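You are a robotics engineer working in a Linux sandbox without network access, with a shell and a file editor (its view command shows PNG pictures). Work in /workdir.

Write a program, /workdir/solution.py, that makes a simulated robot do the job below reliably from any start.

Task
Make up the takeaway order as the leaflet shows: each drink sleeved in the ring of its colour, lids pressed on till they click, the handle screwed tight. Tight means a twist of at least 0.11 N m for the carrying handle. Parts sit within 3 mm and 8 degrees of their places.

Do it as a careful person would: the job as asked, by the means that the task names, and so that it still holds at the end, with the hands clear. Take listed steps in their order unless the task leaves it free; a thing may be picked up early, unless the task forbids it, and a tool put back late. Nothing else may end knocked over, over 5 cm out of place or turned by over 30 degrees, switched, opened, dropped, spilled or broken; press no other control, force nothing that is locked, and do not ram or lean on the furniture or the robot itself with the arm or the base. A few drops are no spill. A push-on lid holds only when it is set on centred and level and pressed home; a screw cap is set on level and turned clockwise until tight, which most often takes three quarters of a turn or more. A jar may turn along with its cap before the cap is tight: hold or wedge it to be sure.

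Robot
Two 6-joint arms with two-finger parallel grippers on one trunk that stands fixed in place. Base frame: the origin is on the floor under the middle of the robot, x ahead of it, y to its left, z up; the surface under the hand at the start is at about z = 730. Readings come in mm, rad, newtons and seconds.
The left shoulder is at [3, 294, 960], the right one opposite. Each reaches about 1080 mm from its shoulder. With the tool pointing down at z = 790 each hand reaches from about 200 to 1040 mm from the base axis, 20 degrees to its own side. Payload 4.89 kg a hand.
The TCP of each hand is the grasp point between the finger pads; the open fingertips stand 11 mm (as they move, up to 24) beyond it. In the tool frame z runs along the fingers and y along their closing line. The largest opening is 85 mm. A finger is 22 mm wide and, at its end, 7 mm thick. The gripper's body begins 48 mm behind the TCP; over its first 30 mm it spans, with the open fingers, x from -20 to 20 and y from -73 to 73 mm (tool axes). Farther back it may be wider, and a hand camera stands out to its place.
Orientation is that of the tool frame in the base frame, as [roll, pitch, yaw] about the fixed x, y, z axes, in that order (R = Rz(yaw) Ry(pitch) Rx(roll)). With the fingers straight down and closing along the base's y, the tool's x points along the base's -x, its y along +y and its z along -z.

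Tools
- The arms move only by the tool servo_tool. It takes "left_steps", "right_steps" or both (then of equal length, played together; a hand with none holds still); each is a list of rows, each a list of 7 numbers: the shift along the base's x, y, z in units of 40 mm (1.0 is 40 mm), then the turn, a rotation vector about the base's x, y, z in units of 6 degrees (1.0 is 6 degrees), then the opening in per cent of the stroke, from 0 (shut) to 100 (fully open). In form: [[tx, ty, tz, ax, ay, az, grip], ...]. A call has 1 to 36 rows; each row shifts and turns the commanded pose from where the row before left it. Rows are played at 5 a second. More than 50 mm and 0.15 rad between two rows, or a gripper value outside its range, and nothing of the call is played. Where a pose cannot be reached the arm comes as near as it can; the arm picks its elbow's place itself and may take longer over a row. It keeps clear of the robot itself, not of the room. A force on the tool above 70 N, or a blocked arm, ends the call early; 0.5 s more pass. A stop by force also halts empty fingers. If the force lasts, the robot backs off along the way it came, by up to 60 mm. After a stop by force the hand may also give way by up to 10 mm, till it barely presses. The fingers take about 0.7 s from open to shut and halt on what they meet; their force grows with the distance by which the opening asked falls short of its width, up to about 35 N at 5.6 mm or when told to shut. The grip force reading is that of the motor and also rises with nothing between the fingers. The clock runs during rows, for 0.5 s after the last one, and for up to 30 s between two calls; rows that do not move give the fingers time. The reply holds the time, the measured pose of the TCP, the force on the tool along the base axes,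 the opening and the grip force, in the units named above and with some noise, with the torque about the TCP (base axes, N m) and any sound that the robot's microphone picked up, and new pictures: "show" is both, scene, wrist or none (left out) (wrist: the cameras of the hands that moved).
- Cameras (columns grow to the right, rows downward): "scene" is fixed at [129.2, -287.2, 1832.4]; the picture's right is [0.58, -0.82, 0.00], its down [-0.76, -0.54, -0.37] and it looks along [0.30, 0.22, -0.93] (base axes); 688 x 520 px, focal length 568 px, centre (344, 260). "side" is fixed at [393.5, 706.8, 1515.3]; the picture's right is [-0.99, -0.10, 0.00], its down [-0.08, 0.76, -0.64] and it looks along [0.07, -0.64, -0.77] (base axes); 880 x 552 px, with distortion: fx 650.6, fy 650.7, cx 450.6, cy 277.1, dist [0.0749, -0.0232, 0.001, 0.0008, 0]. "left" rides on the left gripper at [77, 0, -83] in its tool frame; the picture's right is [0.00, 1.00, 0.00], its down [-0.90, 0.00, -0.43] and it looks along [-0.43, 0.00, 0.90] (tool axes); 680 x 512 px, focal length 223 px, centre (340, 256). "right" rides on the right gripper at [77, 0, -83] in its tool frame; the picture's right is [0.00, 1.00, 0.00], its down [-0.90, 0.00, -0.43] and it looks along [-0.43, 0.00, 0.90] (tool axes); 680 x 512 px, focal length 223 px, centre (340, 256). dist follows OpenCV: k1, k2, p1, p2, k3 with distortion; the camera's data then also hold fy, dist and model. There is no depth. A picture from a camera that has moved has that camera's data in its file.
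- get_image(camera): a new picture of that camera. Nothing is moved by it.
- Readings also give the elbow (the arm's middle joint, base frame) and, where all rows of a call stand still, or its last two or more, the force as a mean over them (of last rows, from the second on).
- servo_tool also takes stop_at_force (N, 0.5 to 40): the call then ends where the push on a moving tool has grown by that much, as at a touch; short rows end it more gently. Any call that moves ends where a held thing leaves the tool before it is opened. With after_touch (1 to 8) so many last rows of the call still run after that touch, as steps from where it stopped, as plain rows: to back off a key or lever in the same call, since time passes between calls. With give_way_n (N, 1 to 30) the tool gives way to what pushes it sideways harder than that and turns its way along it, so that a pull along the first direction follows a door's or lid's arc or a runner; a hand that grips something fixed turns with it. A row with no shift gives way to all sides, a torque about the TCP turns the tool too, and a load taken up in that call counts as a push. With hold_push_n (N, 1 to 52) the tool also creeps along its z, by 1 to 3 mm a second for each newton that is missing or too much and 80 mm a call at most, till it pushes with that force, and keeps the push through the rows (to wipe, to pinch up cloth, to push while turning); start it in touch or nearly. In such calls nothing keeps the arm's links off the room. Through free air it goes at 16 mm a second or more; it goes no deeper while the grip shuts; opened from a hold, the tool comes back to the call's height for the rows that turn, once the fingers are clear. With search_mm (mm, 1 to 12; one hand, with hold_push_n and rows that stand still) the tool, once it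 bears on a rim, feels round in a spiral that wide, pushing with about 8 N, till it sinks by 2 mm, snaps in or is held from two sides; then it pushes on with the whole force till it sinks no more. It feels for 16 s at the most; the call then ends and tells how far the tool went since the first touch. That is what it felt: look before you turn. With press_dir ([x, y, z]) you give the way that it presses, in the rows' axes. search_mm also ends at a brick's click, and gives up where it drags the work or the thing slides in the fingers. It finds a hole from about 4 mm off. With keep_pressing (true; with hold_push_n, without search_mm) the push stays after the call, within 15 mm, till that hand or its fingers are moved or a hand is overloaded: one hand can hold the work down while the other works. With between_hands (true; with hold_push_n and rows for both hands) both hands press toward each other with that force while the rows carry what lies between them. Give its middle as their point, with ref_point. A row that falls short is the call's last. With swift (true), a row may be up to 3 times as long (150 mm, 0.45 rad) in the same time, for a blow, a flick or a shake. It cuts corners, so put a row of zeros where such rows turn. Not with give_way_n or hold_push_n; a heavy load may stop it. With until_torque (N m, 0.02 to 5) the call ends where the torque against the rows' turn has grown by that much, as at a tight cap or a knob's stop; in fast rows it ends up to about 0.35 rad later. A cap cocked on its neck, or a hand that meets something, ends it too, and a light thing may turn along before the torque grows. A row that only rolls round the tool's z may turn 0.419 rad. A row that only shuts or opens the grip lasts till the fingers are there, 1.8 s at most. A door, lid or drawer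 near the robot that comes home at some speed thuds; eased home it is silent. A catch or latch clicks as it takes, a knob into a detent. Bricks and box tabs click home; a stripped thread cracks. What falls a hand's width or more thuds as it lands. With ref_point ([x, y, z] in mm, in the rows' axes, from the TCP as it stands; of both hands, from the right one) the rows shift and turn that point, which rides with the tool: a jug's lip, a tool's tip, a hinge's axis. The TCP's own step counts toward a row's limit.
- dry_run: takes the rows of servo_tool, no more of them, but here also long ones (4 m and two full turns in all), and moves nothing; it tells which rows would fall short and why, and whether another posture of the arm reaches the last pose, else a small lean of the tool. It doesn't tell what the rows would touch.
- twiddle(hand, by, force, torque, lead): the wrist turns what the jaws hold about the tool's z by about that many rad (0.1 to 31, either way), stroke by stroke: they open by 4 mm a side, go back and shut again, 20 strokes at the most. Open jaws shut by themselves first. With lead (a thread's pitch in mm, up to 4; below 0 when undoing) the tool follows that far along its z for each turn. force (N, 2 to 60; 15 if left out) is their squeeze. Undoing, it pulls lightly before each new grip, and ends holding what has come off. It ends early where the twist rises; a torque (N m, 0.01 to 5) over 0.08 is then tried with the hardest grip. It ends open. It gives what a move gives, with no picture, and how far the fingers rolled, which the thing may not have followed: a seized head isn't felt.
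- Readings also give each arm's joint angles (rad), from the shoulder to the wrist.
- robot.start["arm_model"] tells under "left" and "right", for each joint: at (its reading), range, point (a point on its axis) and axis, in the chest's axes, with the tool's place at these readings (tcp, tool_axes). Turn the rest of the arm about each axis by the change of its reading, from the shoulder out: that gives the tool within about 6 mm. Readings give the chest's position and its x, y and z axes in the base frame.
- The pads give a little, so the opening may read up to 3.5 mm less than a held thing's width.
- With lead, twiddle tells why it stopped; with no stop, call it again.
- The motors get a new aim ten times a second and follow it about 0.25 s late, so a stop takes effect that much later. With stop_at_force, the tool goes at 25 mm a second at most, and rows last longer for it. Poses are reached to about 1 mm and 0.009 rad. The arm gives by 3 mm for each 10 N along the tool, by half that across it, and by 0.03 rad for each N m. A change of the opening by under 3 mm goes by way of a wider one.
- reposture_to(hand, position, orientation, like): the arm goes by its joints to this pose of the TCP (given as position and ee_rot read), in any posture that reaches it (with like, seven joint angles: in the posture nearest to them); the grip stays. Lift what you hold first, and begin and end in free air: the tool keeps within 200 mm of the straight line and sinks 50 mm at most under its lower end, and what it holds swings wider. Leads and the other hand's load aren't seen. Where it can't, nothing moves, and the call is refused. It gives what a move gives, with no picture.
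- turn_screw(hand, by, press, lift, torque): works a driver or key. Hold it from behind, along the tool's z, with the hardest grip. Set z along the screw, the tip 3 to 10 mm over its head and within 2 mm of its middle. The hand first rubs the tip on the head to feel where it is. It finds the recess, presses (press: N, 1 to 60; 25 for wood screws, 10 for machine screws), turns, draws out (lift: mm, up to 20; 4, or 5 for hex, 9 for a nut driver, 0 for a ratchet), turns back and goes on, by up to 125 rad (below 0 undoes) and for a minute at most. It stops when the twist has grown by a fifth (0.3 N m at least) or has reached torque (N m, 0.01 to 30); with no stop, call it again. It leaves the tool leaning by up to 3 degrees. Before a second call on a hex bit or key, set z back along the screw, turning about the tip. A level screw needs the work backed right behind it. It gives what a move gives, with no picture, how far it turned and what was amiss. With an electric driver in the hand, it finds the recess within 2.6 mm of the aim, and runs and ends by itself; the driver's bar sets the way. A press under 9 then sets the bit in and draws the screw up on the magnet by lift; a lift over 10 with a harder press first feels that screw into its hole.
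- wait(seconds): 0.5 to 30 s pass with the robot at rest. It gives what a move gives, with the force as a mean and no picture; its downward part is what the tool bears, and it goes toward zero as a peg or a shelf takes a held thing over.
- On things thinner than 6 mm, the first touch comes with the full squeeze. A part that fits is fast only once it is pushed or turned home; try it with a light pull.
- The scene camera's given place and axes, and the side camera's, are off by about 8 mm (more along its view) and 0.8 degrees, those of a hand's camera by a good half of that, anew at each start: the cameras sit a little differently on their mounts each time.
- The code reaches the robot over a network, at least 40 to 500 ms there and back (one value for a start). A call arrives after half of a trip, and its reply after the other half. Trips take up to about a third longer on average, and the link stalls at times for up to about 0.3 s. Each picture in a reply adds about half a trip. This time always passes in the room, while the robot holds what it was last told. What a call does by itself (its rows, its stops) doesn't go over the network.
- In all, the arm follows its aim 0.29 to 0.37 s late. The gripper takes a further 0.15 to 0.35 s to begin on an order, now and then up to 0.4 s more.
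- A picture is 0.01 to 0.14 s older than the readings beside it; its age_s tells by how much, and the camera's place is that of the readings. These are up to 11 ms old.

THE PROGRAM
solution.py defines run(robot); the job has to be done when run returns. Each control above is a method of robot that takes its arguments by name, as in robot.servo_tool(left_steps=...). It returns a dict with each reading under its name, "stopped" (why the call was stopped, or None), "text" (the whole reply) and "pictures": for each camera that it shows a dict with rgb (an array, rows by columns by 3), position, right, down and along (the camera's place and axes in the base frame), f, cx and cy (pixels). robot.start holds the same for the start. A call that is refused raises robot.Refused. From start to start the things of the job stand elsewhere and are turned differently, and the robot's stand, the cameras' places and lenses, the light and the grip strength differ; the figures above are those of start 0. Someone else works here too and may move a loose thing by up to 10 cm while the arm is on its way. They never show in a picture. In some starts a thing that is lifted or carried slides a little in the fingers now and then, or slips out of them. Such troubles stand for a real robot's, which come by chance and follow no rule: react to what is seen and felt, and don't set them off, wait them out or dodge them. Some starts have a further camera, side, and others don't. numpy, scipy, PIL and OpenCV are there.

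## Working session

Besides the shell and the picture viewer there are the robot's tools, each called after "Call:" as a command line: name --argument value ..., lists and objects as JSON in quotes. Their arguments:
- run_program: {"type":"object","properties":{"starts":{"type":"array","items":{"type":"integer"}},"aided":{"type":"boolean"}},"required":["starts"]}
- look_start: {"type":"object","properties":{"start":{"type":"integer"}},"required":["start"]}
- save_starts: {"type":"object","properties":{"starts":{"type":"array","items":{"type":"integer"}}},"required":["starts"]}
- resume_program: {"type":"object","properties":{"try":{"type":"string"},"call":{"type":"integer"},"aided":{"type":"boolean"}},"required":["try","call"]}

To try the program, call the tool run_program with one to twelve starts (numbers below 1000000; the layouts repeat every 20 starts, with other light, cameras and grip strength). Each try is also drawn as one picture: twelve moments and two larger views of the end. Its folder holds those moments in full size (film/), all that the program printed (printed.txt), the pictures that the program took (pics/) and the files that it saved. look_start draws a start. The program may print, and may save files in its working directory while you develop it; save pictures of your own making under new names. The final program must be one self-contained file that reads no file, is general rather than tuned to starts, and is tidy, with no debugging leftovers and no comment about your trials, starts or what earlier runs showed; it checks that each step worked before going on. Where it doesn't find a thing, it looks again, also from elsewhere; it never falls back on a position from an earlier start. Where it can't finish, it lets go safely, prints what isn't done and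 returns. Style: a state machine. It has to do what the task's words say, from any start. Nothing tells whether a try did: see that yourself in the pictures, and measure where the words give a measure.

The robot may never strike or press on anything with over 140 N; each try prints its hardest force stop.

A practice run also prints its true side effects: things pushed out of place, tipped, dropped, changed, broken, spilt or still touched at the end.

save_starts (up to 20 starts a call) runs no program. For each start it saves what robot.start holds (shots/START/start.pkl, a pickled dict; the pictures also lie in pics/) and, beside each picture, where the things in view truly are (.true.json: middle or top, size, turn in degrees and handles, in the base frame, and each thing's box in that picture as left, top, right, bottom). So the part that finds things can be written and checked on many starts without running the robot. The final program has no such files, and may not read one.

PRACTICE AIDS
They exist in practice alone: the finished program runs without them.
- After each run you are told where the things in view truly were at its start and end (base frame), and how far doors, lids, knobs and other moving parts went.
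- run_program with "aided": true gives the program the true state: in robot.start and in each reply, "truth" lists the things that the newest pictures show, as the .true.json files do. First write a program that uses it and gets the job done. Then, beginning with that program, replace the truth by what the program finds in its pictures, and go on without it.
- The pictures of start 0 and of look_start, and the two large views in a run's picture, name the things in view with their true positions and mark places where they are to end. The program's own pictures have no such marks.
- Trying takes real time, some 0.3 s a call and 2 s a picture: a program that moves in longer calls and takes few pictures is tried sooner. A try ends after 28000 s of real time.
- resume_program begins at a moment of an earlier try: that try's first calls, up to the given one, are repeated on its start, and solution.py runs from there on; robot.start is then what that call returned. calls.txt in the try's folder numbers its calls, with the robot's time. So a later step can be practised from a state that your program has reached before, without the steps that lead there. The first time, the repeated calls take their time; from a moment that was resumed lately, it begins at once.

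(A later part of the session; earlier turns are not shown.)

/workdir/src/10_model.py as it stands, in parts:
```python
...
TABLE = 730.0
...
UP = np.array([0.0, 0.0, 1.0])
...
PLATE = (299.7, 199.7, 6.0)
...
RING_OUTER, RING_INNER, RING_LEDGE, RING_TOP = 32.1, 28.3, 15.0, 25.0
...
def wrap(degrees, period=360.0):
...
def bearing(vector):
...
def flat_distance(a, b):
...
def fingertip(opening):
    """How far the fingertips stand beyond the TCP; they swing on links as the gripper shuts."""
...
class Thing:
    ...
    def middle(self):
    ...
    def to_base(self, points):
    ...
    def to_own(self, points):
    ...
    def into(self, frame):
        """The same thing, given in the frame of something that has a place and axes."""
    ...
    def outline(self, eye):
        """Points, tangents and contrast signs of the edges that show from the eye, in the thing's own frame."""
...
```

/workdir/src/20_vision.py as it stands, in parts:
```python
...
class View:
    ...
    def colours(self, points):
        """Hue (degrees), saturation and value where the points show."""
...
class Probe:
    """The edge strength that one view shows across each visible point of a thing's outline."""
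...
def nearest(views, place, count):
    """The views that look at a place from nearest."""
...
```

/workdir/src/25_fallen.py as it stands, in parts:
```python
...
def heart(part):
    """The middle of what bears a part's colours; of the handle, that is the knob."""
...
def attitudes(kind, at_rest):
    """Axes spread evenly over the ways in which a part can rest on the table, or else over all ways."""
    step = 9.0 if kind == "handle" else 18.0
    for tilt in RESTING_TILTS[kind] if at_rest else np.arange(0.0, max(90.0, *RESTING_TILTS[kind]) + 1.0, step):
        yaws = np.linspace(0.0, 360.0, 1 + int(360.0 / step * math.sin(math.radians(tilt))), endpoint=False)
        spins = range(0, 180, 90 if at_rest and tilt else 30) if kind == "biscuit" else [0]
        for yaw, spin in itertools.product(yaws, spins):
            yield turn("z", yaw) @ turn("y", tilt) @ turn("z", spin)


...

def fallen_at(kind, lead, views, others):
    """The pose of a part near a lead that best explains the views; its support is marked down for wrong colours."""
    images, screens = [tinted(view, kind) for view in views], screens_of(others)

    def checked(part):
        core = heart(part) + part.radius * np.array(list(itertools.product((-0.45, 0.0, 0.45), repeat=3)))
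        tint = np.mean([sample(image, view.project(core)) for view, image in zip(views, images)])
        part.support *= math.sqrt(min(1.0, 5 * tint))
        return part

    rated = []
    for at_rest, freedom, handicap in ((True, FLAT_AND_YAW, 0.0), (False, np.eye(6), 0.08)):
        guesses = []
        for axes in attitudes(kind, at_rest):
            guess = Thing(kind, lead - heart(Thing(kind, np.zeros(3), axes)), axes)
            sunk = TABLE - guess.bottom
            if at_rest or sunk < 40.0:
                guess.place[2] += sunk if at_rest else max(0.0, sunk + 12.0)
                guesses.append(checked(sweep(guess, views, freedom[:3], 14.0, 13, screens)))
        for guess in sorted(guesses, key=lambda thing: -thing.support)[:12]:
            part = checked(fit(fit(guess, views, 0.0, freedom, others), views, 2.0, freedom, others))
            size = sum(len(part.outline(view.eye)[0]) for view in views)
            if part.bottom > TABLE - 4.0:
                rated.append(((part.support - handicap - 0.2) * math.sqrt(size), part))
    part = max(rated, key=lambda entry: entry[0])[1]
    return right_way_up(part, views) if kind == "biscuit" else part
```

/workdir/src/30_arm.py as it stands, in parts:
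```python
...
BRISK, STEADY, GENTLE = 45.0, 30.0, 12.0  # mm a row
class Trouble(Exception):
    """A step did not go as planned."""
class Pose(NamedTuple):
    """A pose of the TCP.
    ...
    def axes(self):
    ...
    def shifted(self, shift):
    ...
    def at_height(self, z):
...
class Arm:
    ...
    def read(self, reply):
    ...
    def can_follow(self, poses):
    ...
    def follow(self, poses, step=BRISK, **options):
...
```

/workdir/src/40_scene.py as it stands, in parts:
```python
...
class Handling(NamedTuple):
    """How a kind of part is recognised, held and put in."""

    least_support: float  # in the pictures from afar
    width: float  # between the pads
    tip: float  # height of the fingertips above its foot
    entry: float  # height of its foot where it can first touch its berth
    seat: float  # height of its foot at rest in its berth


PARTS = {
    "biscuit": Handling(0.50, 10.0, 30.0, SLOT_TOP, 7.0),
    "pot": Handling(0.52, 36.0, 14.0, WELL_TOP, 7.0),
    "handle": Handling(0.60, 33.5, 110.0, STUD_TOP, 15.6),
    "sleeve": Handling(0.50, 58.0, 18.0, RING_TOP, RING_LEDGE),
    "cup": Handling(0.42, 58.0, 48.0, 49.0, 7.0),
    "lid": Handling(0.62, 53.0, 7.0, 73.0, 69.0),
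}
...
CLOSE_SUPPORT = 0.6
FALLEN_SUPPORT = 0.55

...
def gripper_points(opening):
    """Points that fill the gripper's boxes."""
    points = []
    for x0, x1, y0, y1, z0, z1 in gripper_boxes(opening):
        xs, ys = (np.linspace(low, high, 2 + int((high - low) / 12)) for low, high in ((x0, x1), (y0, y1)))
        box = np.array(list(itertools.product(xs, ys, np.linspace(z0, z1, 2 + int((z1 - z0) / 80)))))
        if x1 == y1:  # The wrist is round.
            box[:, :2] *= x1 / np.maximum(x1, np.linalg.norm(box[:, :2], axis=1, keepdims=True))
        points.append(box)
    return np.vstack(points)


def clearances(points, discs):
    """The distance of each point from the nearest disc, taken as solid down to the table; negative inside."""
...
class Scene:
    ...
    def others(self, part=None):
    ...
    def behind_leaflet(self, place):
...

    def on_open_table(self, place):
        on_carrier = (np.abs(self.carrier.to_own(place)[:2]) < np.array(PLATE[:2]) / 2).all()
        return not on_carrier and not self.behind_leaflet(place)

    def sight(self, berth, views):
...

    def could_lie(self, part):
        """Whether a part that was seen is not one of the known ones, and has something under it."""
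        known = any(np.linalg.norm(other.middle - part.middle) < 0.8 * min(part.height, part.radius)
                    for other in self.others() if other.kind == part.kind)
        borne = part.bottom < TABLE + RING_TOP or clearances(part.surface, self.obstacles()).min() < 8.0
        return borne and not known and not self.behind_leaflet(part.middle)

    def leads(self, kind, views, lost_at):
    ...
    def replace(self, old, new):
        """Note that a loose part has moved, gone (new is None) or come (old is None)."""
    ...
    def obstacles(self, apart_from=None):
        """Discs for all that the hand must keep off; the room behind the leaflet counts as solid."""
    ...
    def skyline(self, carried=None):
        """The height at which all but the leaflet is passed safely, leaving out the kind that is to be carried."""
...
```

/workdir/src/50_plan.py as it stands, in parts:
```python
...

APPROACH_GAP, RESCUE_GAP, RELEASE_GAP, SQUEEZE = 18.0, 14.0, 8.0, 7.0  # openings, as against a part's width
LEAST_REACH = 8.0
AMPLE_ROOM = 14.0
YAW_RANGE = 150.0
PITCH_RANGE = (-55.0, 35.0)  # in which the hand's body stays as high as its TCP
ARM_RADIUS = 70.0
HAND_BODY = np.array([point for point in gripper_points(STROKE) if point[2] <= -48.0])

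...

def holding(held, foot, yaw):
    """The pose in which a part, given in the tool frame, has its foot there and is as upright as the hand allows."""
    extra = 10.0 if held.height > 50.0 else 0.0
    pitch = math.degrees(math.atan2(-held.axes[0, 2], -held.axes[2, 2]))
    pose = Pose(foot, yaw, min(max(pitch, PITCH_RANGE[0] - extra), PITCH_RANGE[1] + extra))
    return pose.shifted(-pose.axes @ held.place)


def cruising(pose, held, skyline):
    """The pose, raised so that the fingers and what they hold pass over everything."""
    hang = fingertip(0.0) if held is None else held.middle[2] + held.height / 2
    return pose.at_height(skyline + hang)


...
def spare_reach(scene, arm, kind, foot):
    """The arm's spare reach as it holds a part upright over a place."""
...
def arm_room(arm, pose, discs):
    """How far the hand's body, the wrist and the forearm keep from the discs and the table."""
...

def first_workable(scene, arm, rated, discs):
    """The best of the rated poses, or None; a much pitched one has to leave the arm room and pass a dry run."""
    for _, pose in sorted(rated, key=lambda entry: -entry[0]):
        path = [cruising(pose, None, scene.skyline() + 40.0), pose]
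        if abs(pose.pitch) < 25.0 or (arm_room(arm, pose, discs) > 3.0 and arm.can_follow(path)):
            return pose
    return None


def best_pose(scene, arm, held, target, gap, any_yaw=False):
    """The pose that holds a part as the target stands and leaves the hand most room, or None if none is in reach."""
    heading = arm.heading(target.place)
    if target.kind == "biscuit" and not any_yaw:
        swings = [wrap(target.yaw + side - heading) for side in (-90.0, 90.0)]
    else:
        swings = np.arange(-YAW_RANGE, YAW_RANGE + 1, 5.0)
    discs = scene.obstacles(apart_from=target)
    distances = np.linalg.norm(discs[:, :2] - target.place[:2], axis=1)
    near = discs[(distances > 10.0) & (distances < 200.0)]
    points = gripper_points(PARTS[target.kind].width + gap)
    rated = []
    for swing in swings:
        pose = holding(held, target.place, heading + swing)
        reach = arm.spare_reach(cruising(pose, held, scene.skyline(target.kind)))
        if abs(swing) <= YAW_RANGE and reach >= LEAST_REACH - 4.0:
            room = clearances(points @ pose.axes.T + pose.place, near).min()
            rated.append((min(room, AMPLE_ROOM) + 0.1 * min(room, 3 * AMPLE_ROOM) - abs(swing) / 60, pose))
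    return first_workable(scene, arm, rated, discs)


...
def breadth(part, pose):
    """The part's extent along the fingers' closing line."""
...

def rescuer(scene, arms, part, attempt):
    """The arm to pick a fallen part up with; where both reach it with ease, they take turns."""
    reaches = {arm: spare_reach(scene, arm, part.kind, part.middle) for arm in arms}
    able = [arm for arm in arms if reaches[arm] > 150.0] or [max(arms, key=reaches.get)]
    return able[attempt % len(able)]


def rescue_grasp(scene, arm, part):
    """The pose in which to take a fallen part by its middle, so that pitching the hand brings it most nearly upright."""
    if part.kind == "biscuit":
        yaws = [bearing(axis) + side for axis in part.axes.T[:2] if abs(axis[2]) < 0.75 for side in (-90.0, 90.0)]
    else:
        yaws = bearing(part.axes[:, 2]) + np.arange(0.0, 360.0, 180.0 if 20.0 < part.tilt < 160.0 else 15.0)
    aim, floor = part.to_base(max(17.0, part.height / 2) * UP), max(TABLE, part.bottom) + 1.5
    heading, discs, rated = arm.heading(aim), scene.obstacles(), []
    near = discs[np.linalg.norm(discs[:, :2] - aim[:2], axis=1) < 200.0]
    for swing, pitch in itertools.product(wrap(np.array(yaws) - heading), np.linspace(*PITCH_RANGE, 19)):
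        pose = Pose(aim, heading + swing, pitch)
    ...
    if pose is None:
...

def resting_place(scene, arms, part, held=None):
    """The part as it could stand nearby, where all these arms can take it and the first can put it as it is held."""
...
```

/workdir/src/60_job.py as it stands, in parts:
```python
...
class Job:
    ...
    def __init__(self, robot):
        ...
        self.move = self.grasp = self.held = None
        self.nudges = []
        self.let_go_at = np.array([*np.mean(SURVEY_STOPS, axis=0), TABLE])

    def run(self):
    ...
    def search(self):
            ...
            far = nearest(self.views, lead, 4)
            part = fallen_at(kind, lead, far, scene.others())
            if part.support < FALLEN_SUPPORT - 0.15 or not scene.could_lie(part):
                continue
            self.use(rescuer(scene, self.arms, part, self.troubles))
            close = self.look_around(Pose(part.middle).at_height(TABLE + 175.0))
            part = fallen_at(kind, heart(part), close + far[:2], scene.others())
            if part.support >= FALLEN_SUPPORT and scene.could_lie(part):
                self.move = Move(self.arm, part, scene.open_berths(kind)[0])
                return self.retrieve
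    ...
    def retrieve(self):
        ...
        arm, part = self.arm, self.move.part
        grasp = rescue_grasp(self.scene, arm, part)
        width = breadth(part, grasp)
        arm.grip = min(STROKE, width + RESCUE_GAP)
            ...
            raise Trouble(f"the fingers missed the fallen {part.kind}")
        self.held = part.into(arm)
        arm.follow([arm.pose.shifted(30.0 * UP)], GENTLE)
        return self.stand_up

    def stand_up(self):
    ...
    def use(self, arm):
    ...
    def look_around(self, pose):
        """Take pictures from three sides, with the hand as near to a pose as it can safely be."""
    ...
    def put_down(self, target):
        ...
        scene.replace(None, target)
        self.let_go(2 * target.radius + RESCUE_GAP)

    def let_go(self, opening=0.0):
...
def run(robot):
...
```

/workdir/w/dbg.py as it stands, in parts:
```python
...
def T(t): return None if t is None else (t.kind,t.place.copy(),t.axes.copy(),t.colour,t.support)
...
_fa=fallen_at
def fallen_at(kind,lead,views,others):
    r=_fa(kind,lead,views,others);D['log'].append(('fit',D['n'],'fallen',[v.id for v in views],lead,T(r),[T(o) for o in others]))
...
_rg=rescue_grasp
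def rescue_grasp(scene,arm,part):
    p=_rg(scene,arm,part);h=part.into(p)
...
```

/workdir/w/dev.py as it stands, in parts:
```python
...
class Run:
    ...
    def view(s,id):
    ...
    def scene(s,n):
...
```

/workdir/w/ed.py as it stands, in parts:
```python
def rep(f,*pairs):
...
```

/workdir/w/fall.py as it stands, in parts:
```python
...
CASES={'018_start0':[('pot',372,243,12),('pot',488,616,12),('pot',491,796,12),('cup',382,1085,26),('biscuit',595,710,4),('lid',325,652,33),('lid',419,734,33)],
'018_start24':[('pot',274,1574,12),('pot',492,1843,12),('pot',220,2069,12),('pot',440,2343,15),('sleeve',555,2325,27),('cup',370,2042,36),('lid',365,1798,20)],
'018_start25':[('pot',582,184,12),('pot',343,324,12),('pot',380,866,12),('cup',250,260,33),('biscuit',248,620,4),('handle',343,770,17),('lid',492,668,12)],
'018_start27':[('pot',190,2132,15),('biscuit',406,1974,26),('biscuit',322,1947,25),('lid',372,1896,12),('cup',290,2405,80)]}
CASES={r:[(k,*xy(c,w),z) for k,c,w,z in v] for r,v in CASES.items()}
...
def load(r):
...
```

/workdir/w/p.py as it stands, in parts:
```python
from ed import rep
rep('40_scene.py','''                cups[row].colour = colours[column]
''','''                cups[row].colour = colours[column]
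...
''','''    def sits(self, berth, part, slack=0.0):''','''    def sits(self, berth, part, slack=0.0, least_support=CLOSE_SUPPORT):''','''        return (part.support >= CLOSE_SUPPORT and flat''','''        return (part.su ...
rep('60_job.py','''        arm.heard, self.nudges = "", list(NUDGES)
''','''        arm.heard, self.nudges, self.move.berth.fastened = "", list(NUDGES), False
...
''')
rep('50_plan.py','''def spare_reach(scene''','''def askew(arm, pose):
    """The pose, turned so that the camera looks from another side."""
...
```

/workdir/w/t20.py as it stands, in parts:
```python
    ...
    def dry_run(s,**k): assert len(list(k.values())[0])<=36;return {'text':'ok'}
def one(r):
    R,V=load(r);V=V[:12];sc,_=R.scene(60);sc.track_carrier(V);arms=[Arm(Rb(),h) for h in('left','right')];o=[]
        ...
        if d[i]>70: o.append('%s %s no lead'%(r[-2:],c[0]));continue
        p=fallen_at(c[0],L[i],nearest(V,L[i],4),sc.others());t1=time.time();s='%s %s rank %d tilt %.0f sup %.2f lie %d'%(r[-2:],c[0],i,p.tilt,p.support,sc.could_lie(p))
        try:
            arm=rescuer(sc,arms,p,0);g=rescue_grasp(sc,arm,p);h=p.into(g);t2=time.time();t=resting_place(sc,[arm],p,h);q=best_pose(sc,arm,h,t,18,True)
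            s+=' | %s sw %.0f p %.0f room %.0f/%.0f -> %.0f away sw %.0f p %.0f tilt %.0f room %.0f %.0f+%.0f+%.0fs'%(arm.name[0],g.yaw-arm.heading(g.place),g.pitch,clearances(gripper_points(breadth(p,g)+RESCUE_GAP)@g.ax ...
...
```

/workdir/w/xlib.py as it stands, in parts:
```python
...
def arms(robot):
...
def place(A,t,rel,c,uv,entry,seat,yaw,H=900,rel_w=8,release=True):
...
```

```bash
cd /workdir/w && python3 - <<'E'
from ed import rep
rep('25_fallen.py',
'''def fallen_at(kind, lead, views, others):
    """The pose of a part near a lead that best explains the views; its support is marked down for wrong colours."""''',
'''def fallen_at(kind, lead, ground, views, others):
    """The pose of a part near a lead that best explains the views, by preference one at rest on the ground.

    Its support is marked down if its colours are wrong or little of it shows.
    """''',
'sunk = TABLE - guess.bottom','sunk = ground - guess.bottom',
'''            size = sum(len(part.outline(view.eye)[0]) for view in views)
            if part.bottom > TABLE - 4.0:
''','''            probes = [Probe(view, part, 0.0, screens) for view in views]
            part.support *= min(1.0, 2 * np.mean([probe.share for probe in probes]))
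            size = sum(len(probe.own) for probe in probes)
            if part.bottom > TABLE - 4.0:
''','rest on the table, or','rest on a plane, or')
rep('40_scene.py',
'''    seat: float  # height of its foot at rest in its berth
''','''    seat: float  # height of its foot at rest in its berth
    steady: float  # tilt from which it still settles on its foot
''',
'SLOT_TOP, 7.0)','SLOT_TOP, 7.0, 4.0)','WELL_TOP, 7.0)','WELL_TOP, 7.0, 25.0)','STUD_TOP, 15.6)','STUD_TOP, 15.6, 6.0)',
'RING_TOP, RING_LEDGE)','RING_TOP, RING_LEDGE, 30.0)','49.0, 7.0)','49.0, 7.0, 15.0)','73.0, 69.0)','73.0, 69.0, 45.0)',
'2 + int((z1 - z0) / 80)','2 + int((z1 - z0) / (x1 - x0) * 1.5)',
'''    def on_open_table(self, place):
        on_carrier = (np.abs(self.carrier.to_own(place)[:2]) < np.array(PLATE[:2]) / 2).all()
        return not on_carrier and not self.behind_leaflet(place)
''','''    def on_carrier(self, place):
        return (np.abs(self.carrier.to_own(place)[:2]) < np.array(PLATE[:2]) / 2).all()

    def on_open_table(self, place):
        return not self.on_carrier(place) and not self.behind_leaflet(place)
''',
'''    def could_lie(self, part):
        """Whether a part that was seen is not one of the known ones, and has something under it."""
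''','''    def fallen(self, kind, lead, views, least_support):
        """The part that lies near a lead, if it is clearly seen, not one of the known ones and not in mid-air."""
        part = fallen_at(kind, lead, TABLE + PLATE[2] * self.on_carrier(lead), views, self.others())
''',
'other.kind == part.kind)\n        borne','other.kind == kind)\n        borne',
'''        return borne and not known and not self.behind_leaflet(part.middle)
''','''        if part.support >= least_support and borne and not known and not self.behind_leaflet(part.middle):
            return part
        return None
''',
'FALLEN_SUPPORT = 0.55','FALLEN_SUPPORT_AFAR, FALLEN_SUPPORT = 0.48, 0.64')
s=open('/workdir/src/50_plan.py').read()
a,b=s.index('def holding('),s.index('def cruising(')
s=s[:a]+'''def righting(held):
    """For a part given in the tool frame: the pitch that brings it most nearly upright, and how far that falls short."""
    extra = 10.0 if held.height > 50.0 else 0.0
    wanted = math.degrees(math.atan2(-held.axes[0, 2], -held.axes[2, 2]))
    pitch = min(max(wanted, PITCH_RANGE[0] - extra), PITCH_RANGE[1] + extra)
    return pitch, wanted - pitch


def can_stand(held):
    return abs(righting(held)[1]) <= PARTS[held.kind].steady


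def holding(held, foot, yaw):
    """The pose in which a part, given in the tool frame, stands with its foot there, or lies if it can't stand."""
    pitch, shortfall = righting(held)
    if not can_stand(held):
        pitch = float(np.clip(pitch + shortfall - math.copysign(90.0, shortfall), *PITCH_RANGE))
    pose = Pose(foot, yaw, pitch)
    return pose.shifted(-pose.axes @ held.place)


'''+s[b:]
a,b=s.index('def first_workable('),s.index('def best_pose(')
s=s[:a]+'''def first_workable(scene, arm, rated, discs, least_room):
    """Of entries (rating, pose, poses that are to follow), the best one's pose, or None.

    Poses that are much pitched have to leave the arm room and pass a dry run.
    """
    for _, *poses in sorted(rated, key=lambda entry: -entry[0]):
        pitched = [pose for pose in poses if abs(pose.pitch) > 22.0]
        if all(arm_room(arm, pose, discs) > least_room for pose in pitched) and all(
                arm.can_follow([cruising(pose, None, scene.skyline() + 40.0), pose]) for pose in pitched):
            return poses[0]
    return None


'''+s[b:]
a,b=s.index('def rescue_grasp('),s.index('def resting_place(')
s=s[:a]+'''def grasps_across(arm, part):
    """Poses in which the fingers close across a part's axis, however it lies, and stay above its lowest point."""
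    if part.kind == "biscuit":
        yaws = [bearing(axis) + side for axis in part.axes.T[:2] if abs(axis[2]) < 0.75 for side in (-90.0, 90.0)]
    else:
        yaws = bearing(part.axes[:, 2]) + np.arange(0.0, 360.0, 180.0 if 20.0 < part.tilt < 160.0 else 15.0)
    heading, floor = arm.heading(part.middle), max(TABLE, part.bottom) + 1.5
    swings = [swing for swing in wrap(np.array(yaws) - heading) if abs(swing) <= YAW_RANGE]
    shifts = np.linspace(-24.0, 24.0, 7) if part.height > 3 * part.radius else [0.0]
    for swing, pitch, shift in itertools.product(swings, np.linspace(*PITCH_RANGE, 19), shifts):
        aim = Pose(part.to_base((max(17.0, part.height / 2) + shift) * UP), heading + swing, pitch)
        corner = aim.place[2] + RESCUE_DEPTH * aim.axes[2, 2] - FINGER_WIDTH / 2 * abs(aim.axes[2, 0])
        yield aim.shifted((RESCUE_DEPTH - fingertip(breadth(part, aim))) * aim.axes[:, 2] + max(0.0, floor - corner) * UP)


def rescue_grasp(scene, arm, part, tried):
    """The pose in which to take a fallen part: with room, unlike those tried, and if it can be, fit to stand it up."""
    discs, rated = scene.obstacles(), []
    near = discs[np.linalg.norm(discs[:, :2] - part.middle[:2], axis=1) < 200.0]
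    for pose in grasps_across(arm, part):
        held = part.into(pose)
        reach = arm.spare_reach(cruising(pose, None, scene.skyline() + 40.0))
        palm = clearances(HAND_BODY @ pose.axes.T + pose.place, part.discs()).min()
        too_low = can_stand(held) and holding(held, np.zeros(3), 0.0).place[2] < FINGER_WIDTH
        if reach >= LEAST_REACH and palm > 0.0 and not too_low:
            room = clearances(gripper_points(breadth(part, pose) + RESCUE_GAP) @ pose.axes.T + pose.place, near).min()
            repeats = sum(np.linalg.norm(np.hstack(pose) - np.hstack(other)) < 10.0 for other in tried)
            strain = abs(righting(held)[1]) / 30 + abs(pose.pitch) / 40 + flat_distance(pose.place, part.middle) / 30
            rated.append((min(room, 4.0) + min(room, 0.0) + 6.0 * can_stand(held) - 6.0 * repeats - strain, pose))
    pose = first_workable(scene, arm, rated, discs, 3.0)
    if pose is None:
        raise Trouble(f"the fallen {part.kind} is out of reach")
    return pose


'''+s[b:]
open('/workdir/src/50_plan.py','w').write(s)
rep('50_plan.py',
'''            rated.append((min(room, AMPLE_ROOM) + 0.1 * min(room, 3 * AMPLE_ROOM) - abs(swing) / 60, pose))
    return first_workable(scene, arm, rated, discs)''',
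'''            regrasp = [] if can_stand(held) else [pose._replace(pitch=PITCH_RANGE[righting(held)[1] < 0])]
            rated.append((min(room, AMPLE_ROOM) + 0.1 * min(room, 3 * AMPLE_ROOM) - abs(swing) / 60, pose, *regrasp))
    return first_workable(scene, arm, rated, discs[distances > 10.0], 10.0)''',
'ARM_RADIUS = 70.0\n','ARM_RADIUS, FINGER_WIDTH = 70.0, 22.0\nRESCUE_DEPTH = 9.0  # of the fingertips beyond a fallen part\'s axis\n',
'18.0, 14.0, 8.0, 7.0','18.0, 9.0, 8.0, 7.0')
rep('60_job.py',
'''            part = fallen_at(kind, lead, far, scene.others())
            if part.support < FALLEN_SUPPORT - 0.15 or not scene.could_lie(part):
                continue
            self.use(rescuer(scene, self.arms, part, self.troubles))
            close = self.look_around(Pose(part.middle).at_height(TABLE + 175.0))
            part = fallen_at(kind, heart(part), close + far[:2], scene.others())
            if part.support >= FALLEN_SUPPORT and scene.could_lie(part):
''','''            part = scene.fallen(kind, lead, far, FALLEN_SUPPORT_AFAR)
            if part:
                self.use(rescuer(scene, self.arms, part, self.arm, len(self.tried)))
                close = self.look_around(Pose(part.middle).at_height(TABLE + 175.0))
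                part = scene.fallen(kind, heart(part), close + far[:2], FALLEN_SUPPORT)
            if part:
''',
'''        grasp = rescue_grasp(self.scene, arm, part)
''','''        self.tried.append(arm.pose)
        self.tried[-1] = grasp = rescue_grasp(self.scene, arm, part, self.tried)
''',
'''        self.held = part.into(arm)
        arm.follow([arm.pose.shifted(30.0 * UP)], GENTLE)
''','''        held = part.into(arm)
        arm.follow([arm.pose.shifted(30.0 * UP)], 2.0, stop_at_force=3.5)  # More would mean that it is caught.
        self.held, self.tried = held, []
''',
'''        self.nudges = []
''','''        self.nudges, self.tried = [], []
''',
'self.let_go(2 * target.radius + RESCUE_GAP)','self.let_go(2 * target.radius + RELEASE_GAP + 4.0)')
rep('50_plan.py','''def rescuer(scene, arms, part, attempt):
    """The arm to pick a fallen part up with; where both reach it with ease, they take turns."""
    reaches = {arm: spare_reach(scene, arm, part.kind, part.middle) for arm in arms}
    able = [arm for arm in arms if reaches[arm] > 150.0] or [max(arms, key=reaches.get)]
    return able[attempt % len(able)]
''','''def rescuer(scene, arms, part, last_arm, change):
    """The arm to pick a fallen part up with; where both reach it, the last one unless a change is called for."""
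    reaches = {arm: spare_reach(scene, arm, part.kind, part.middle) for arm in arms}
    return max(arms, key=lambda arm: (min(reaches[arm], 100.0), (arm is last_arm) != change))
''')
rep('60_job.py','self.arm, len(self.tried))','self.arm, change=bool(self.tried))')
s=open('dbg.py').read()
s=s.replace("lead,views,others)","lead,ground,views,others)").replace("(scene,arm,part)","(scene,arm,part,tried)")
open('dbg.py','w').write(s)
s=open('t20.py').read()
s=s.replace("p=fallen_at(c[0],L[i],nearest(V,L[i],4),sc.others())","p=sc.fallen(c[0],L[i],nearest(V,L[i],4),.48)").replace(" lie %d","").replace(",sc.could_lie(p)","").replace("rescuer(sc,arms,p,0)","rescuer(sc,arms,p,arms[0],False)").replace("rescue_grasp(sc,arm,p)","rescue_grasp(sc,arm,p,[])")
s=s.replace("def one(r):","CASES['021_start110']=[('biscuit',688,83,12)];CASES['021_start119']=[('biscuit',753,277,5)]\ndef load(r):\n    R=Run(r);ids=[e[1] for e in R.log if e[0]=='pic'][-24:-12] if '018' in r else [e for e in R.states if e[2]=='take_stock'][-1][3]['views'];return R,[R.view(i) for i in ids]\ndef one(r):")
open('t20.py','w').write(s)
E
OMP_NUM_THREADS=1 OPENBLAS_NUM_THREADS=1 timeout 570 python3 t20.py | cut -c1-140 | sed 's/rank 0 //; s/sup //'
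```

```text
t0 pot tilt 177 0.94 | l sw 46 p 35 room 34/34 -> 61 away sw -10 p -52 tilt 90 room 35 5+1+0s
t0 pot tilt 180 0.88 | l sw 91 p 35 room 11/11 -> 54 away sw -105 p -55 tilt 90 room 52 5+1+0s
t0 pot tilt 180 0.78 | l sw -91 p 35 room 9/9 -> 226 away sw -105 p -55 tilt 90 room 52 4+1+0s
t0 cup tilt 83 0.71 | r sw 89 p 15 room 10/25 -> 116 away sw -64 p -65 tilt 3 room 44 6+0+0s
t0 biscuit tilt 90 0.87 | l sw 49 p 25 room 23/36 -> 116 away sw -72 p -65 tilt 0 room 32 7+0+0s
t0 lid tilt 1 0.81 | l sw -111 p 0 room 10/74 -> 229 away sw 0 p 1 tilt 0 room 58 4+1+0s
t0 lid tilt 8 0.76 | l sw 114 p 0 room 10/73 -> 189 away sw -35 p 8 tilt 0 room 16 4+1+0s
24 pot tilt 180 0.71 | l sw -143 p 35 room 58/63 -> 3 away sw 20 p -55 tilt 90 room 46 5+1+0s
24 pot tilt 180 0.77 | l sw -100 p 35 room 12/31 -> 183 away sw -90 p -55 tilt 90 room 32 5+1+0s
24 pot tilt 180 0.71 | r sw 42 p 30 room 9/9 -> 289 away sw -90 p -55 tilt 95 room 48 5+1+3s
24 pot tilt 78 0.59 | r sw 98 p 20 room 112/112 -> 17 away sw -20 p -55 tilt 3 room 43 5+0+0s
24 sleeve tilt 83 0.83 | r sw 67 p 25 room 99/129 -> 32 away sw -0 p -55 tilt 3 room 67 4+0+0s
24 cup tilt 86 0.72 | l sw 142 p 20 room 37/48 -> 138 away sw -94 p -65 tilt 1 room 42 6+0+0s
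24 lid tilt 1 0.72 | l sw -124 p 0 room 18/64 -> 95 away sw 5 p 1 tilt 0 room 56 4+1+0s
25 pot tilt 180 0.85 | l sw 11 p 35 room 33/33 -> 89 away sw -5 p -55 tilt 90 room 50 6+1+0s
25 pot tilt 180 0.87 | l sw 71 p 35 room 10/37 -> 69 away sw 30 p -55 tilt 90 room 33 5+1+0s
25 pot tilt 180 0.89 | r sw -19 p -20 room 4/19 -> 110 away sw 55 p 35 tilt 125 room 13 4+1+1s
25 cup tilt 180 0.87 | l sw 66 p 35 room 26/26 -> 28 away sw 87 p -55 tilt 90 room 33 5+1+0s
25 biscuit tilt 90 0.91 | l sw 9 p 25 room 13/25 -> 183 away sw 108 p -65 tilt 0 room 12 9+0+1s
25 handle rank 1 tilt 90 0.85 | r sw 88 p 25 room 9/9 -> 14 away sw 44 p -65 tilt 0 room 21 11+1+0s
25 lid no lead
27 pot tilt 78 0.78 | r sw -10 p -25 room 34/34 -> 78 away sw -5 p 35 tilt 18 room 16 5+0+0s
27 biscuit no lead
27 biscuit tilt 88 0.77 | l sw 5 p 35 room -4/11 -> 178 away sw 45 p 33 tilt 90 room 59 9+0+0s
27 lid no lead
27 cup rank 3 tilt 50 0.82 | r sw -14 p 0 room 18/75 -> 105 away sw 94 p -50 tilt 0 room 23 5+0+0s
96 biscuit tilt 65 0.81 | l sw 80 p 0 room -5/32 -> 218 away sw 79 p -64 tilt 12 room 20 7+0+0s
10 biscuit tilt 91 0.86 | l sw 116 p -50 room 1/3 -> 177 away sw 36 p 41 tilt 0 room 24 7+0+0s
19 biscuit tilt 90 0.88 | l sw 122 p 0 room 8/8 -> 43 away sw -0 p 0 tilt 90 room 15 8+1+0s
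```

```bash
cd /workdir; ls; ls src w; wc -l src/*.py; ls -d */ | head -30
```

```text
pics
runs
shots
solution.py
src
start0
w
src:
10_model.py
20_vision.py
25_fallen.py
30_arm.py
40_scene.py
50_plan.py
60_job.py

w:
a.png
a1.png
a2.png
am.py
b.png
ba.py
base0.py
brief.py
c1.py
cal0.pkl
cals.pkl
dbg.py
dev.py
e1.py
e2.py
e3.py
e4.py
e5.py
e6.py
e7.py
e8.py
ed.py
fall.py
geo.py
leads.pkl
m0.pkl
mk.sh
mkres.py
mont.py
old_30_arm.py
p.py
prof.py
res.py
scene_0.png
scene_12.png
scene_16.png
scene_4.png
scene_8.png
sheet.py
show.sh
solution_019_clean.py
src_012
src_019
t1.py
t10.py
t11.py
t12.py
t13.py
t14.py
t15.py
t16.py
t17.py
t18.py
t19.py
t2.py
t20.py
t3.py
t4.py
t5.py
t6.py
t7.py
t8.py
t9.py
v1.py
v2.py
xlib.py
  263 src/10_model.py
  332 src/20_vision.py
  106 src/25_fallen.py
  190 src/30_arm.py
  231 src/40_scene.py
  200 src/50_plan.py
  423 src/60_job.py
 1745 total
pics/
runs/
shots/
src/
start0/
w/
```

```bash
cd /workdir; cat src/0*.py src/10_model.py
```

```text
"""Make up the takeaway order in the leaflet's order: biscuits, cream pots, handle, sleeves, cups, lids.

Lengths are in mm, angles in degrees and forces in N.  Things are found by fitting their outlines to the edges in the
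hand cameras' pictures; the cameras are first calibrated on the carrier.  The class Job is the state machine.
"""
import itertools
import math
from typing import NamedTuple, Optional

import cv2
import numpy as np
from scipy import ndimage
from scipy.optimize import least_squares, linear_sum_assignment
from scipy.spatial.transform import Rotation

# ---------------------------------------------------------------------------------------------------------------------
# Shapes
# ---------------------------------------------------------------------------------------------------------------------

TABLE = 730.0
AREA = (230.0, 1130.0, -750.0, 750.0)
UP = np.array([0.0, 0.0, 1.0])

# Round things are stacks of cone frustums (lower radius, lower z, upper radius, upper z) ...
FRUSTUMS = {
    "pot": [(13.0, 0.0, 15.8, 23.0), (18.0, 23.7, 18.0, 24.1)],
    "handle": [(16.5, 0.5, 16.5, 15.0), (6.5, 15.0, 6.5, 110.0), (17.0, 110.0, 17.0, 127.5)],
    "sleeve": [(25.1, 0.0, 29.0, 34.0)],
    "cup": [(21.2, 0.5, 26.1, 41.3), (26.1, 41.3, 29.5, 65.7)],
    "lid": [(31.6, 0.0, 31.5, 6.3), (26.6, 6.8, 25.3, 16.0)],
}
# ... whose tops show further circles (radius, z, +1 if brighter inside and -1 if darker).
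MARKS = {"pot": [(14.4, 24.0, -1), (12.9, 24.0, 1)], "sleeve": [(26.5, 34.0, -1)], "cup": [(27.8, 65.5, -1)]}
BISCUIT = (8.0, 25.0, 52.0)
BISCUIT_BANDS = (4.8, 47.2)
RACK_FLOOR = 5.0
LEAFLET = (420.0, 148.0, 258.0)  # width, lean, height
LEAFLET_PLAN = (-50.5, -152.5, 11.0, 71.0)  # left, right, bottom and top of its dark picture from above

PLATE = (299.7, 199.7, 6.0)
RINGS = {"green": (52.0, -48.0), "blue": (-52.0, -48.0), "orange": (52.0, 48.0), "red": (-52.0, 48.0)}
HUES = {"green": 130.0, "blue": 215.0, "orange": 28.0, "red": 0.0}
RING_OUTER, RING_INNER, RING_LEDGE, RING_TOP = 32.1, 28.3, 15.0, 25.0
WELLS = [(122.0, -32.0), (122.0, 32.0), (-122.0, -32.0), (-122.0, 32.0)]
WELL_TOP = 15.0
SLOTS = [(0.0, 70.0), (0.0, -70.0)]
SLOT_TOP = 21.0
STUD_SEAT, STUD_TOP = 12.0, 24.0
PLACE_TOLERANCE, TILT_TOLERANCE = 3.0, 8.0

CAMERA_PLACE = np.array([77.0, 0.0, -84.0])
CAMERA_AXES = np.array([[0.0, 1.0, 0.0], [-0.9033, 0.0, -0.429], [-0.429, 0.0, 0.9033]]).T


def turn(axis, degrees):
    return Rotation.from_euler(axis, degrees, degrees=True).as_matrix()


def wrap(degrees, period=360.0):
    return (degrees + period / 2) % period - period / 2


def bearing(vector):
    return math.degrees(math.atan2(vector[1], vector[0]))


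def flat_distance(a, b):
    return math.hypot(a[0] - b[0], a[1] - b[1])


def fingertip(opening):
    """How far the fingertips stand beyond the TCP; they swing on links as the gripper shuts."""
    return math.sqrt(57.15 ** 2 - (opening / 2 - 6.0) ** 2) - 33.0


def gripper_boxes(opening):
    """The gripper as boxes (x0, x1, y0, y1, z0, z1) in the tool frame; the first eight are the fingers."""
    half, tip = opening / 2, fingertip(opening)
    finger = [(-11, 11, half, half + 7, tip - 38, tip), (-9, 9, half + 7, half + 14, tip - 40, tip - 6),
              (-19, 19, half - 2, half + 34, tip - 58, tip - 40), (-20, 20, 0.5 * half + 4, 73, -85, -48)]
    mirrored = [(x0, x1, -y1, -y0, z0, z1) for x0, x1, y0, y1, z0, z1 in finger]
    body = [(-20, 20, -40, 40, -85, -48), (-40, 40, -40, 40, -240, -82), (-56, 102, -18, 18, -120, -72)]
    return np.array(finger + mirrored + body, float)


def circle(radius, z, sign=0, centre=(0.0, 0.0)):
    """Outline rows (point, tangent, contrast sign) of a level circle."""
    angle = np.linspace(0, 2 * np.pi, int(24 + 1.5 * radius), endpoint=False)
    c, s, one = np.cos(angle), np.sin(angle), np.ones_like(angle)
    return np.c_[centre[0] + radius * c, centre[1] + radius * s, z * one, -s, c, 0 * one, sign * one]


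def line(a, b, sign=0, spacing=3.0):
    """Outline rows of a straight edge."""
    a, along = np.array(a, float), np.subtract(b, a).astype(float)
    length = np.linalg.norm(along)
    count = int(length / spacing)
    points = a + np.outer((np.arange(count) + 0.5) / max(count, 1), along)
    return np.c_[points, np.tile([*along / length, sign], (count, 1))]


def behind(points, eye, discs, least_gap=0.1):
    """Which points the level discs (x, y, z, radius) hide from the eye."""
    if len(discs) == 0:
        return np.zeros(len(points), bool)
    ascent = eye[2] - points[:, 2:3] + 1e-9
    share = (discs[:, 2] - points[:, 2:3]) / ascent
    dx = points[:, 0:1] + share * (eye[0] - points[:, 0:1]) - discs[:, 0]
    dy = points[:, 1:2] + share * (eye[1] - points[:, 1:2]) - discs[:, 1]
    return ((share * abs(ascent) > least_gap) & (share < 1) & (dx * dx + dy * dy < discs[:, 3] ** 2)).any(axis=1)


def slices(frustums):
    """Level discs that fill a stack of frustums."""
    return np.array([(0.0, 0.0, z0 + t * (z1 - z0), r0 + t * (r1 - r0)) for r0, z0, r1, z1 in frustums
                     for t in np.linspace(0, 1, 2 + int((z1 - z0) / 10))]).reshape(-1, 4)


def round_outline(kind, eye):
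    rows = [circle(*mark) for mark in MARKS.get(kind, []) if eye[2] > mark[1]]
    stack = FRUSTUMS[kind]
    for index, (r0, z0, r1, z1) in enumerate(stack):
        horizon = r0 + (r1 - r0) * (eye[2] - z0) / (z1 - z0)
        foot, top = circle(r0, z0), circle(r1, z1)
        piece = [foot[(eye[2] < z0) | (foot[:, :2] @ eye[:2] > horizon * r0)],
                 top[(eye[2] > z1) | (top[:, :2] @ eye[:2] > horizon * r1)]]
        if math.hypot(*eye[:2]) > abs(horizon):
            for side in (-1, 1):
                angle = math.atan2(eye[1], eye[0]) + side * math.acos(horizon / math.hypot(*eye[:2]))
                c, s = math.cos(angle), math.sin(angle)
                piece.append(line((r0 * c, r0 * s, z0), (r1 * c, r1 * s, z1)))
        piece, rest = np.vstack(piece), slices(stack[:index] + stack[index + 1:])
        rows.append(piece[~behind(piece[:, :3] - math.copysign(0.2, eye[2]) * UP, eye, rest)])
    rows = np.vstack(rows)
    if kind == "handle":  # It has no crisp edges inside its silhouette.
        rows = rows[~behind(rows[:, :3], eye, slices(stack) - [0, 0, 0, 0.3], -np.inf)]
    return rows


def biscuit_outline(eye):
    """The silhouette and the visible short edges, which get more points as they alone tell much when seen edge-on."""
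    half = np.array(BISCUIT) / 2
    middle, axes, rows = half[2] * UP, np.diag(half), []
    for k, si, sj in itertools.product(range(3), (-1, 1), (-1, 1)):
        i, j = (k + 1) % 3, (k + 2) % 3
        faces = int(si * (eye - middle)[i] > half[i]) + int(sj * (eye - middle)[j] > half[j])
        if faces == 1 or (faces == 2 and k == 0):
            corner = middle + si * axes[i] + sj * axes[j]
            rows.append(line(corner - 0.85 * axes[k], corner + 0.85 * axes[k], spacing=1.5 if k else 0.6))
    return np.vstack(rows)


def carrier_outline(eye):
    rows = []
    for quarter in range(4):
        out, along = turn("z", 90 * quarter).T[:2]
        reach, span = PLATE[quarter % 2] / 2, PLATE[1 - quarter % 2] / 2 - 25
        middle = out * reach + UP * (0.0 if eye @ out > reach else PLATE[2])
        rows.append(line(middle - along * span, middle + along * span, -1, 4.0))
    for centre in RINGS.values():
        rows += [circle(RING_OUTER, RING_TOP, 1, centre), circle(RING_INNER, RING_TOP, -1, centre)]
    return np.vstack(rows)


def leaflet_outline():
    half, (left, right, bottom, top) = LEAFLET[0] / 2, LEAFLET_PLAN
    rim = [(half, 150.0), (half, 1.0), (-half, 1.0), (-half, 150.0)]
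    plan = [(left, top), (left, bottom), (right, bottom), (right, top), (left, top)]
    paths = [[(z * LEAFLET[1] / LEAFLET[2], y, z) for y, z in path] for path in (rim, plan)]
    return np.vstack([line(a, b, spacing=6.0) for path in paths for a, b in zip(path, path[1:])])


class Thing:
    """A thing of a known kind; its frame has the origin in the middle of its foot."""

    def __init__(self, kind, place, axes=np.eye(3)):
        self.kind = kind
        self.place = np.array(place, float)
        self.axes = np.array(axes, float)
        self.colour = None
        self.support = 0.0

    @property
    def yaw(self):
        return bearing(self.axes[:, 0])

    @property
    def tilt(self):
        return math.degrees(math.acos(np.clip(self.axes[2, 2], -1.0, 1.0)))

    @property
    def height(self):
        return BISCUIT[2] if self.kind == "biscuit" else FRUSTUMS[self.kind][-1][3]

    @property
    def radius(self):
        return 14.0 if self.kind == "biscuit" else max(max(f[0], f[2]) for f in FRUSTUMS[self.kind])

    @property
    def middle(self):
        return self.to_base(self.height / 2 * UP)

    @property
    def surface(self):
        """Points all over the thing."""
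        if self.kind == "biscuit":
            shares = itertools.product((-0.5, 0.5), np.linspace(-0.5, 0.5, 5), np.linspace(0.0, 1.0, 7))
            return self.to_base(np.array(list(shares)) * BISCUIT)
        return self.to_base(np.vstack([circle(r, z)[::2, :3] for _, _, z, r in slices(FRUSTUMS[self.kind])]))

    @property
    def bottom(self):
        return self.surface[:, 2].min()

    def to_base(self, points):
        return np.asarray(points, float) @ self.axes.T + self.place

    def to_own(self, points):
        return (np.asarray(points, float) - self.place) @ self.axes

    def at(self, place, axes=None):
        """The same thing in another pose."""
        other = Thing(self.kind, place, self.axes if axes is None else axes)
        other.colour = self.colour
        return other

    def into(self, frame):
        """The same thing, given in the frame of something that has a place and axes."""
        return self.at((self.place - frame.place) @ frame.axes, frame.axes.T @ self.axes)

    def out_of(self, frame):
        """The reverse of into."""
        return self.at(frame.place + frame.axes @ self.place, frame.axes @ self.axes)

    def outline(self, eye):
        """Points, tangents and contrast signs of the edges that show from the eye, in the thing's own frame."""
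        eye = self.to_own(eye)
        if self.kind == "biscuit":
            rows = biscuit_outline(eye)
            if self.tilt < TILT_TOLERANCE:  # Its foot is hidden in its rack or its slot.
                rows = rows[self.to_base(rows[:, :3])[:, 2] > TABLE + SLOT_TOP + 4.0]
            elif abs(eye[0]) > 0.5 * np.linalg.norm(eye):
                face = math.copysign(BISCUIT[0] / 2, eye[0])
                rows = np.vstack([rows] + [line((face, -11, z), (face, 11, z), spacing=1.0) for z in BISCUIT_BANDS])
        elif self.kind == "carrier":
            rows = carrier_outline(eye)
        elif self.kind == "leaflet":
            rows = leaflet_outline()
        else:
            rows = round_outline(self.kind, eye)
        if self.tilt > 30.0:  # Points that fall together, as on a rim seen edge-on, count only once.
            rays = rows[:, :3] - eye
            rays *= np.linalg.norm(eye) / np.linalg.norm(rays, axis=1, keepdims=True)
            rows = rows[np.unique(np.rint(rays / 2.5), axis=0, return_index=True)[1]]
        return rows[:, :3], rows[:, 3:6], rows[:, 6]

    def discs(self):
        """Level discs in the base frame that stand for the thing where it hides others or is in the way."""
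        discs = slices(FRUSTUMS.get(self.kind, [(12.0, 0.0, 12.0, BISCUIT[2])]))
        bulge = np.outer(discs[:, 3], UP) * math.sin(math.radians(self.tilt))
        return np.c_[self.to_base(discs[:, :3]) + bulge, discs[:, 3] + 1.0]

cat: 'src/0*.py': No such file or directory
```

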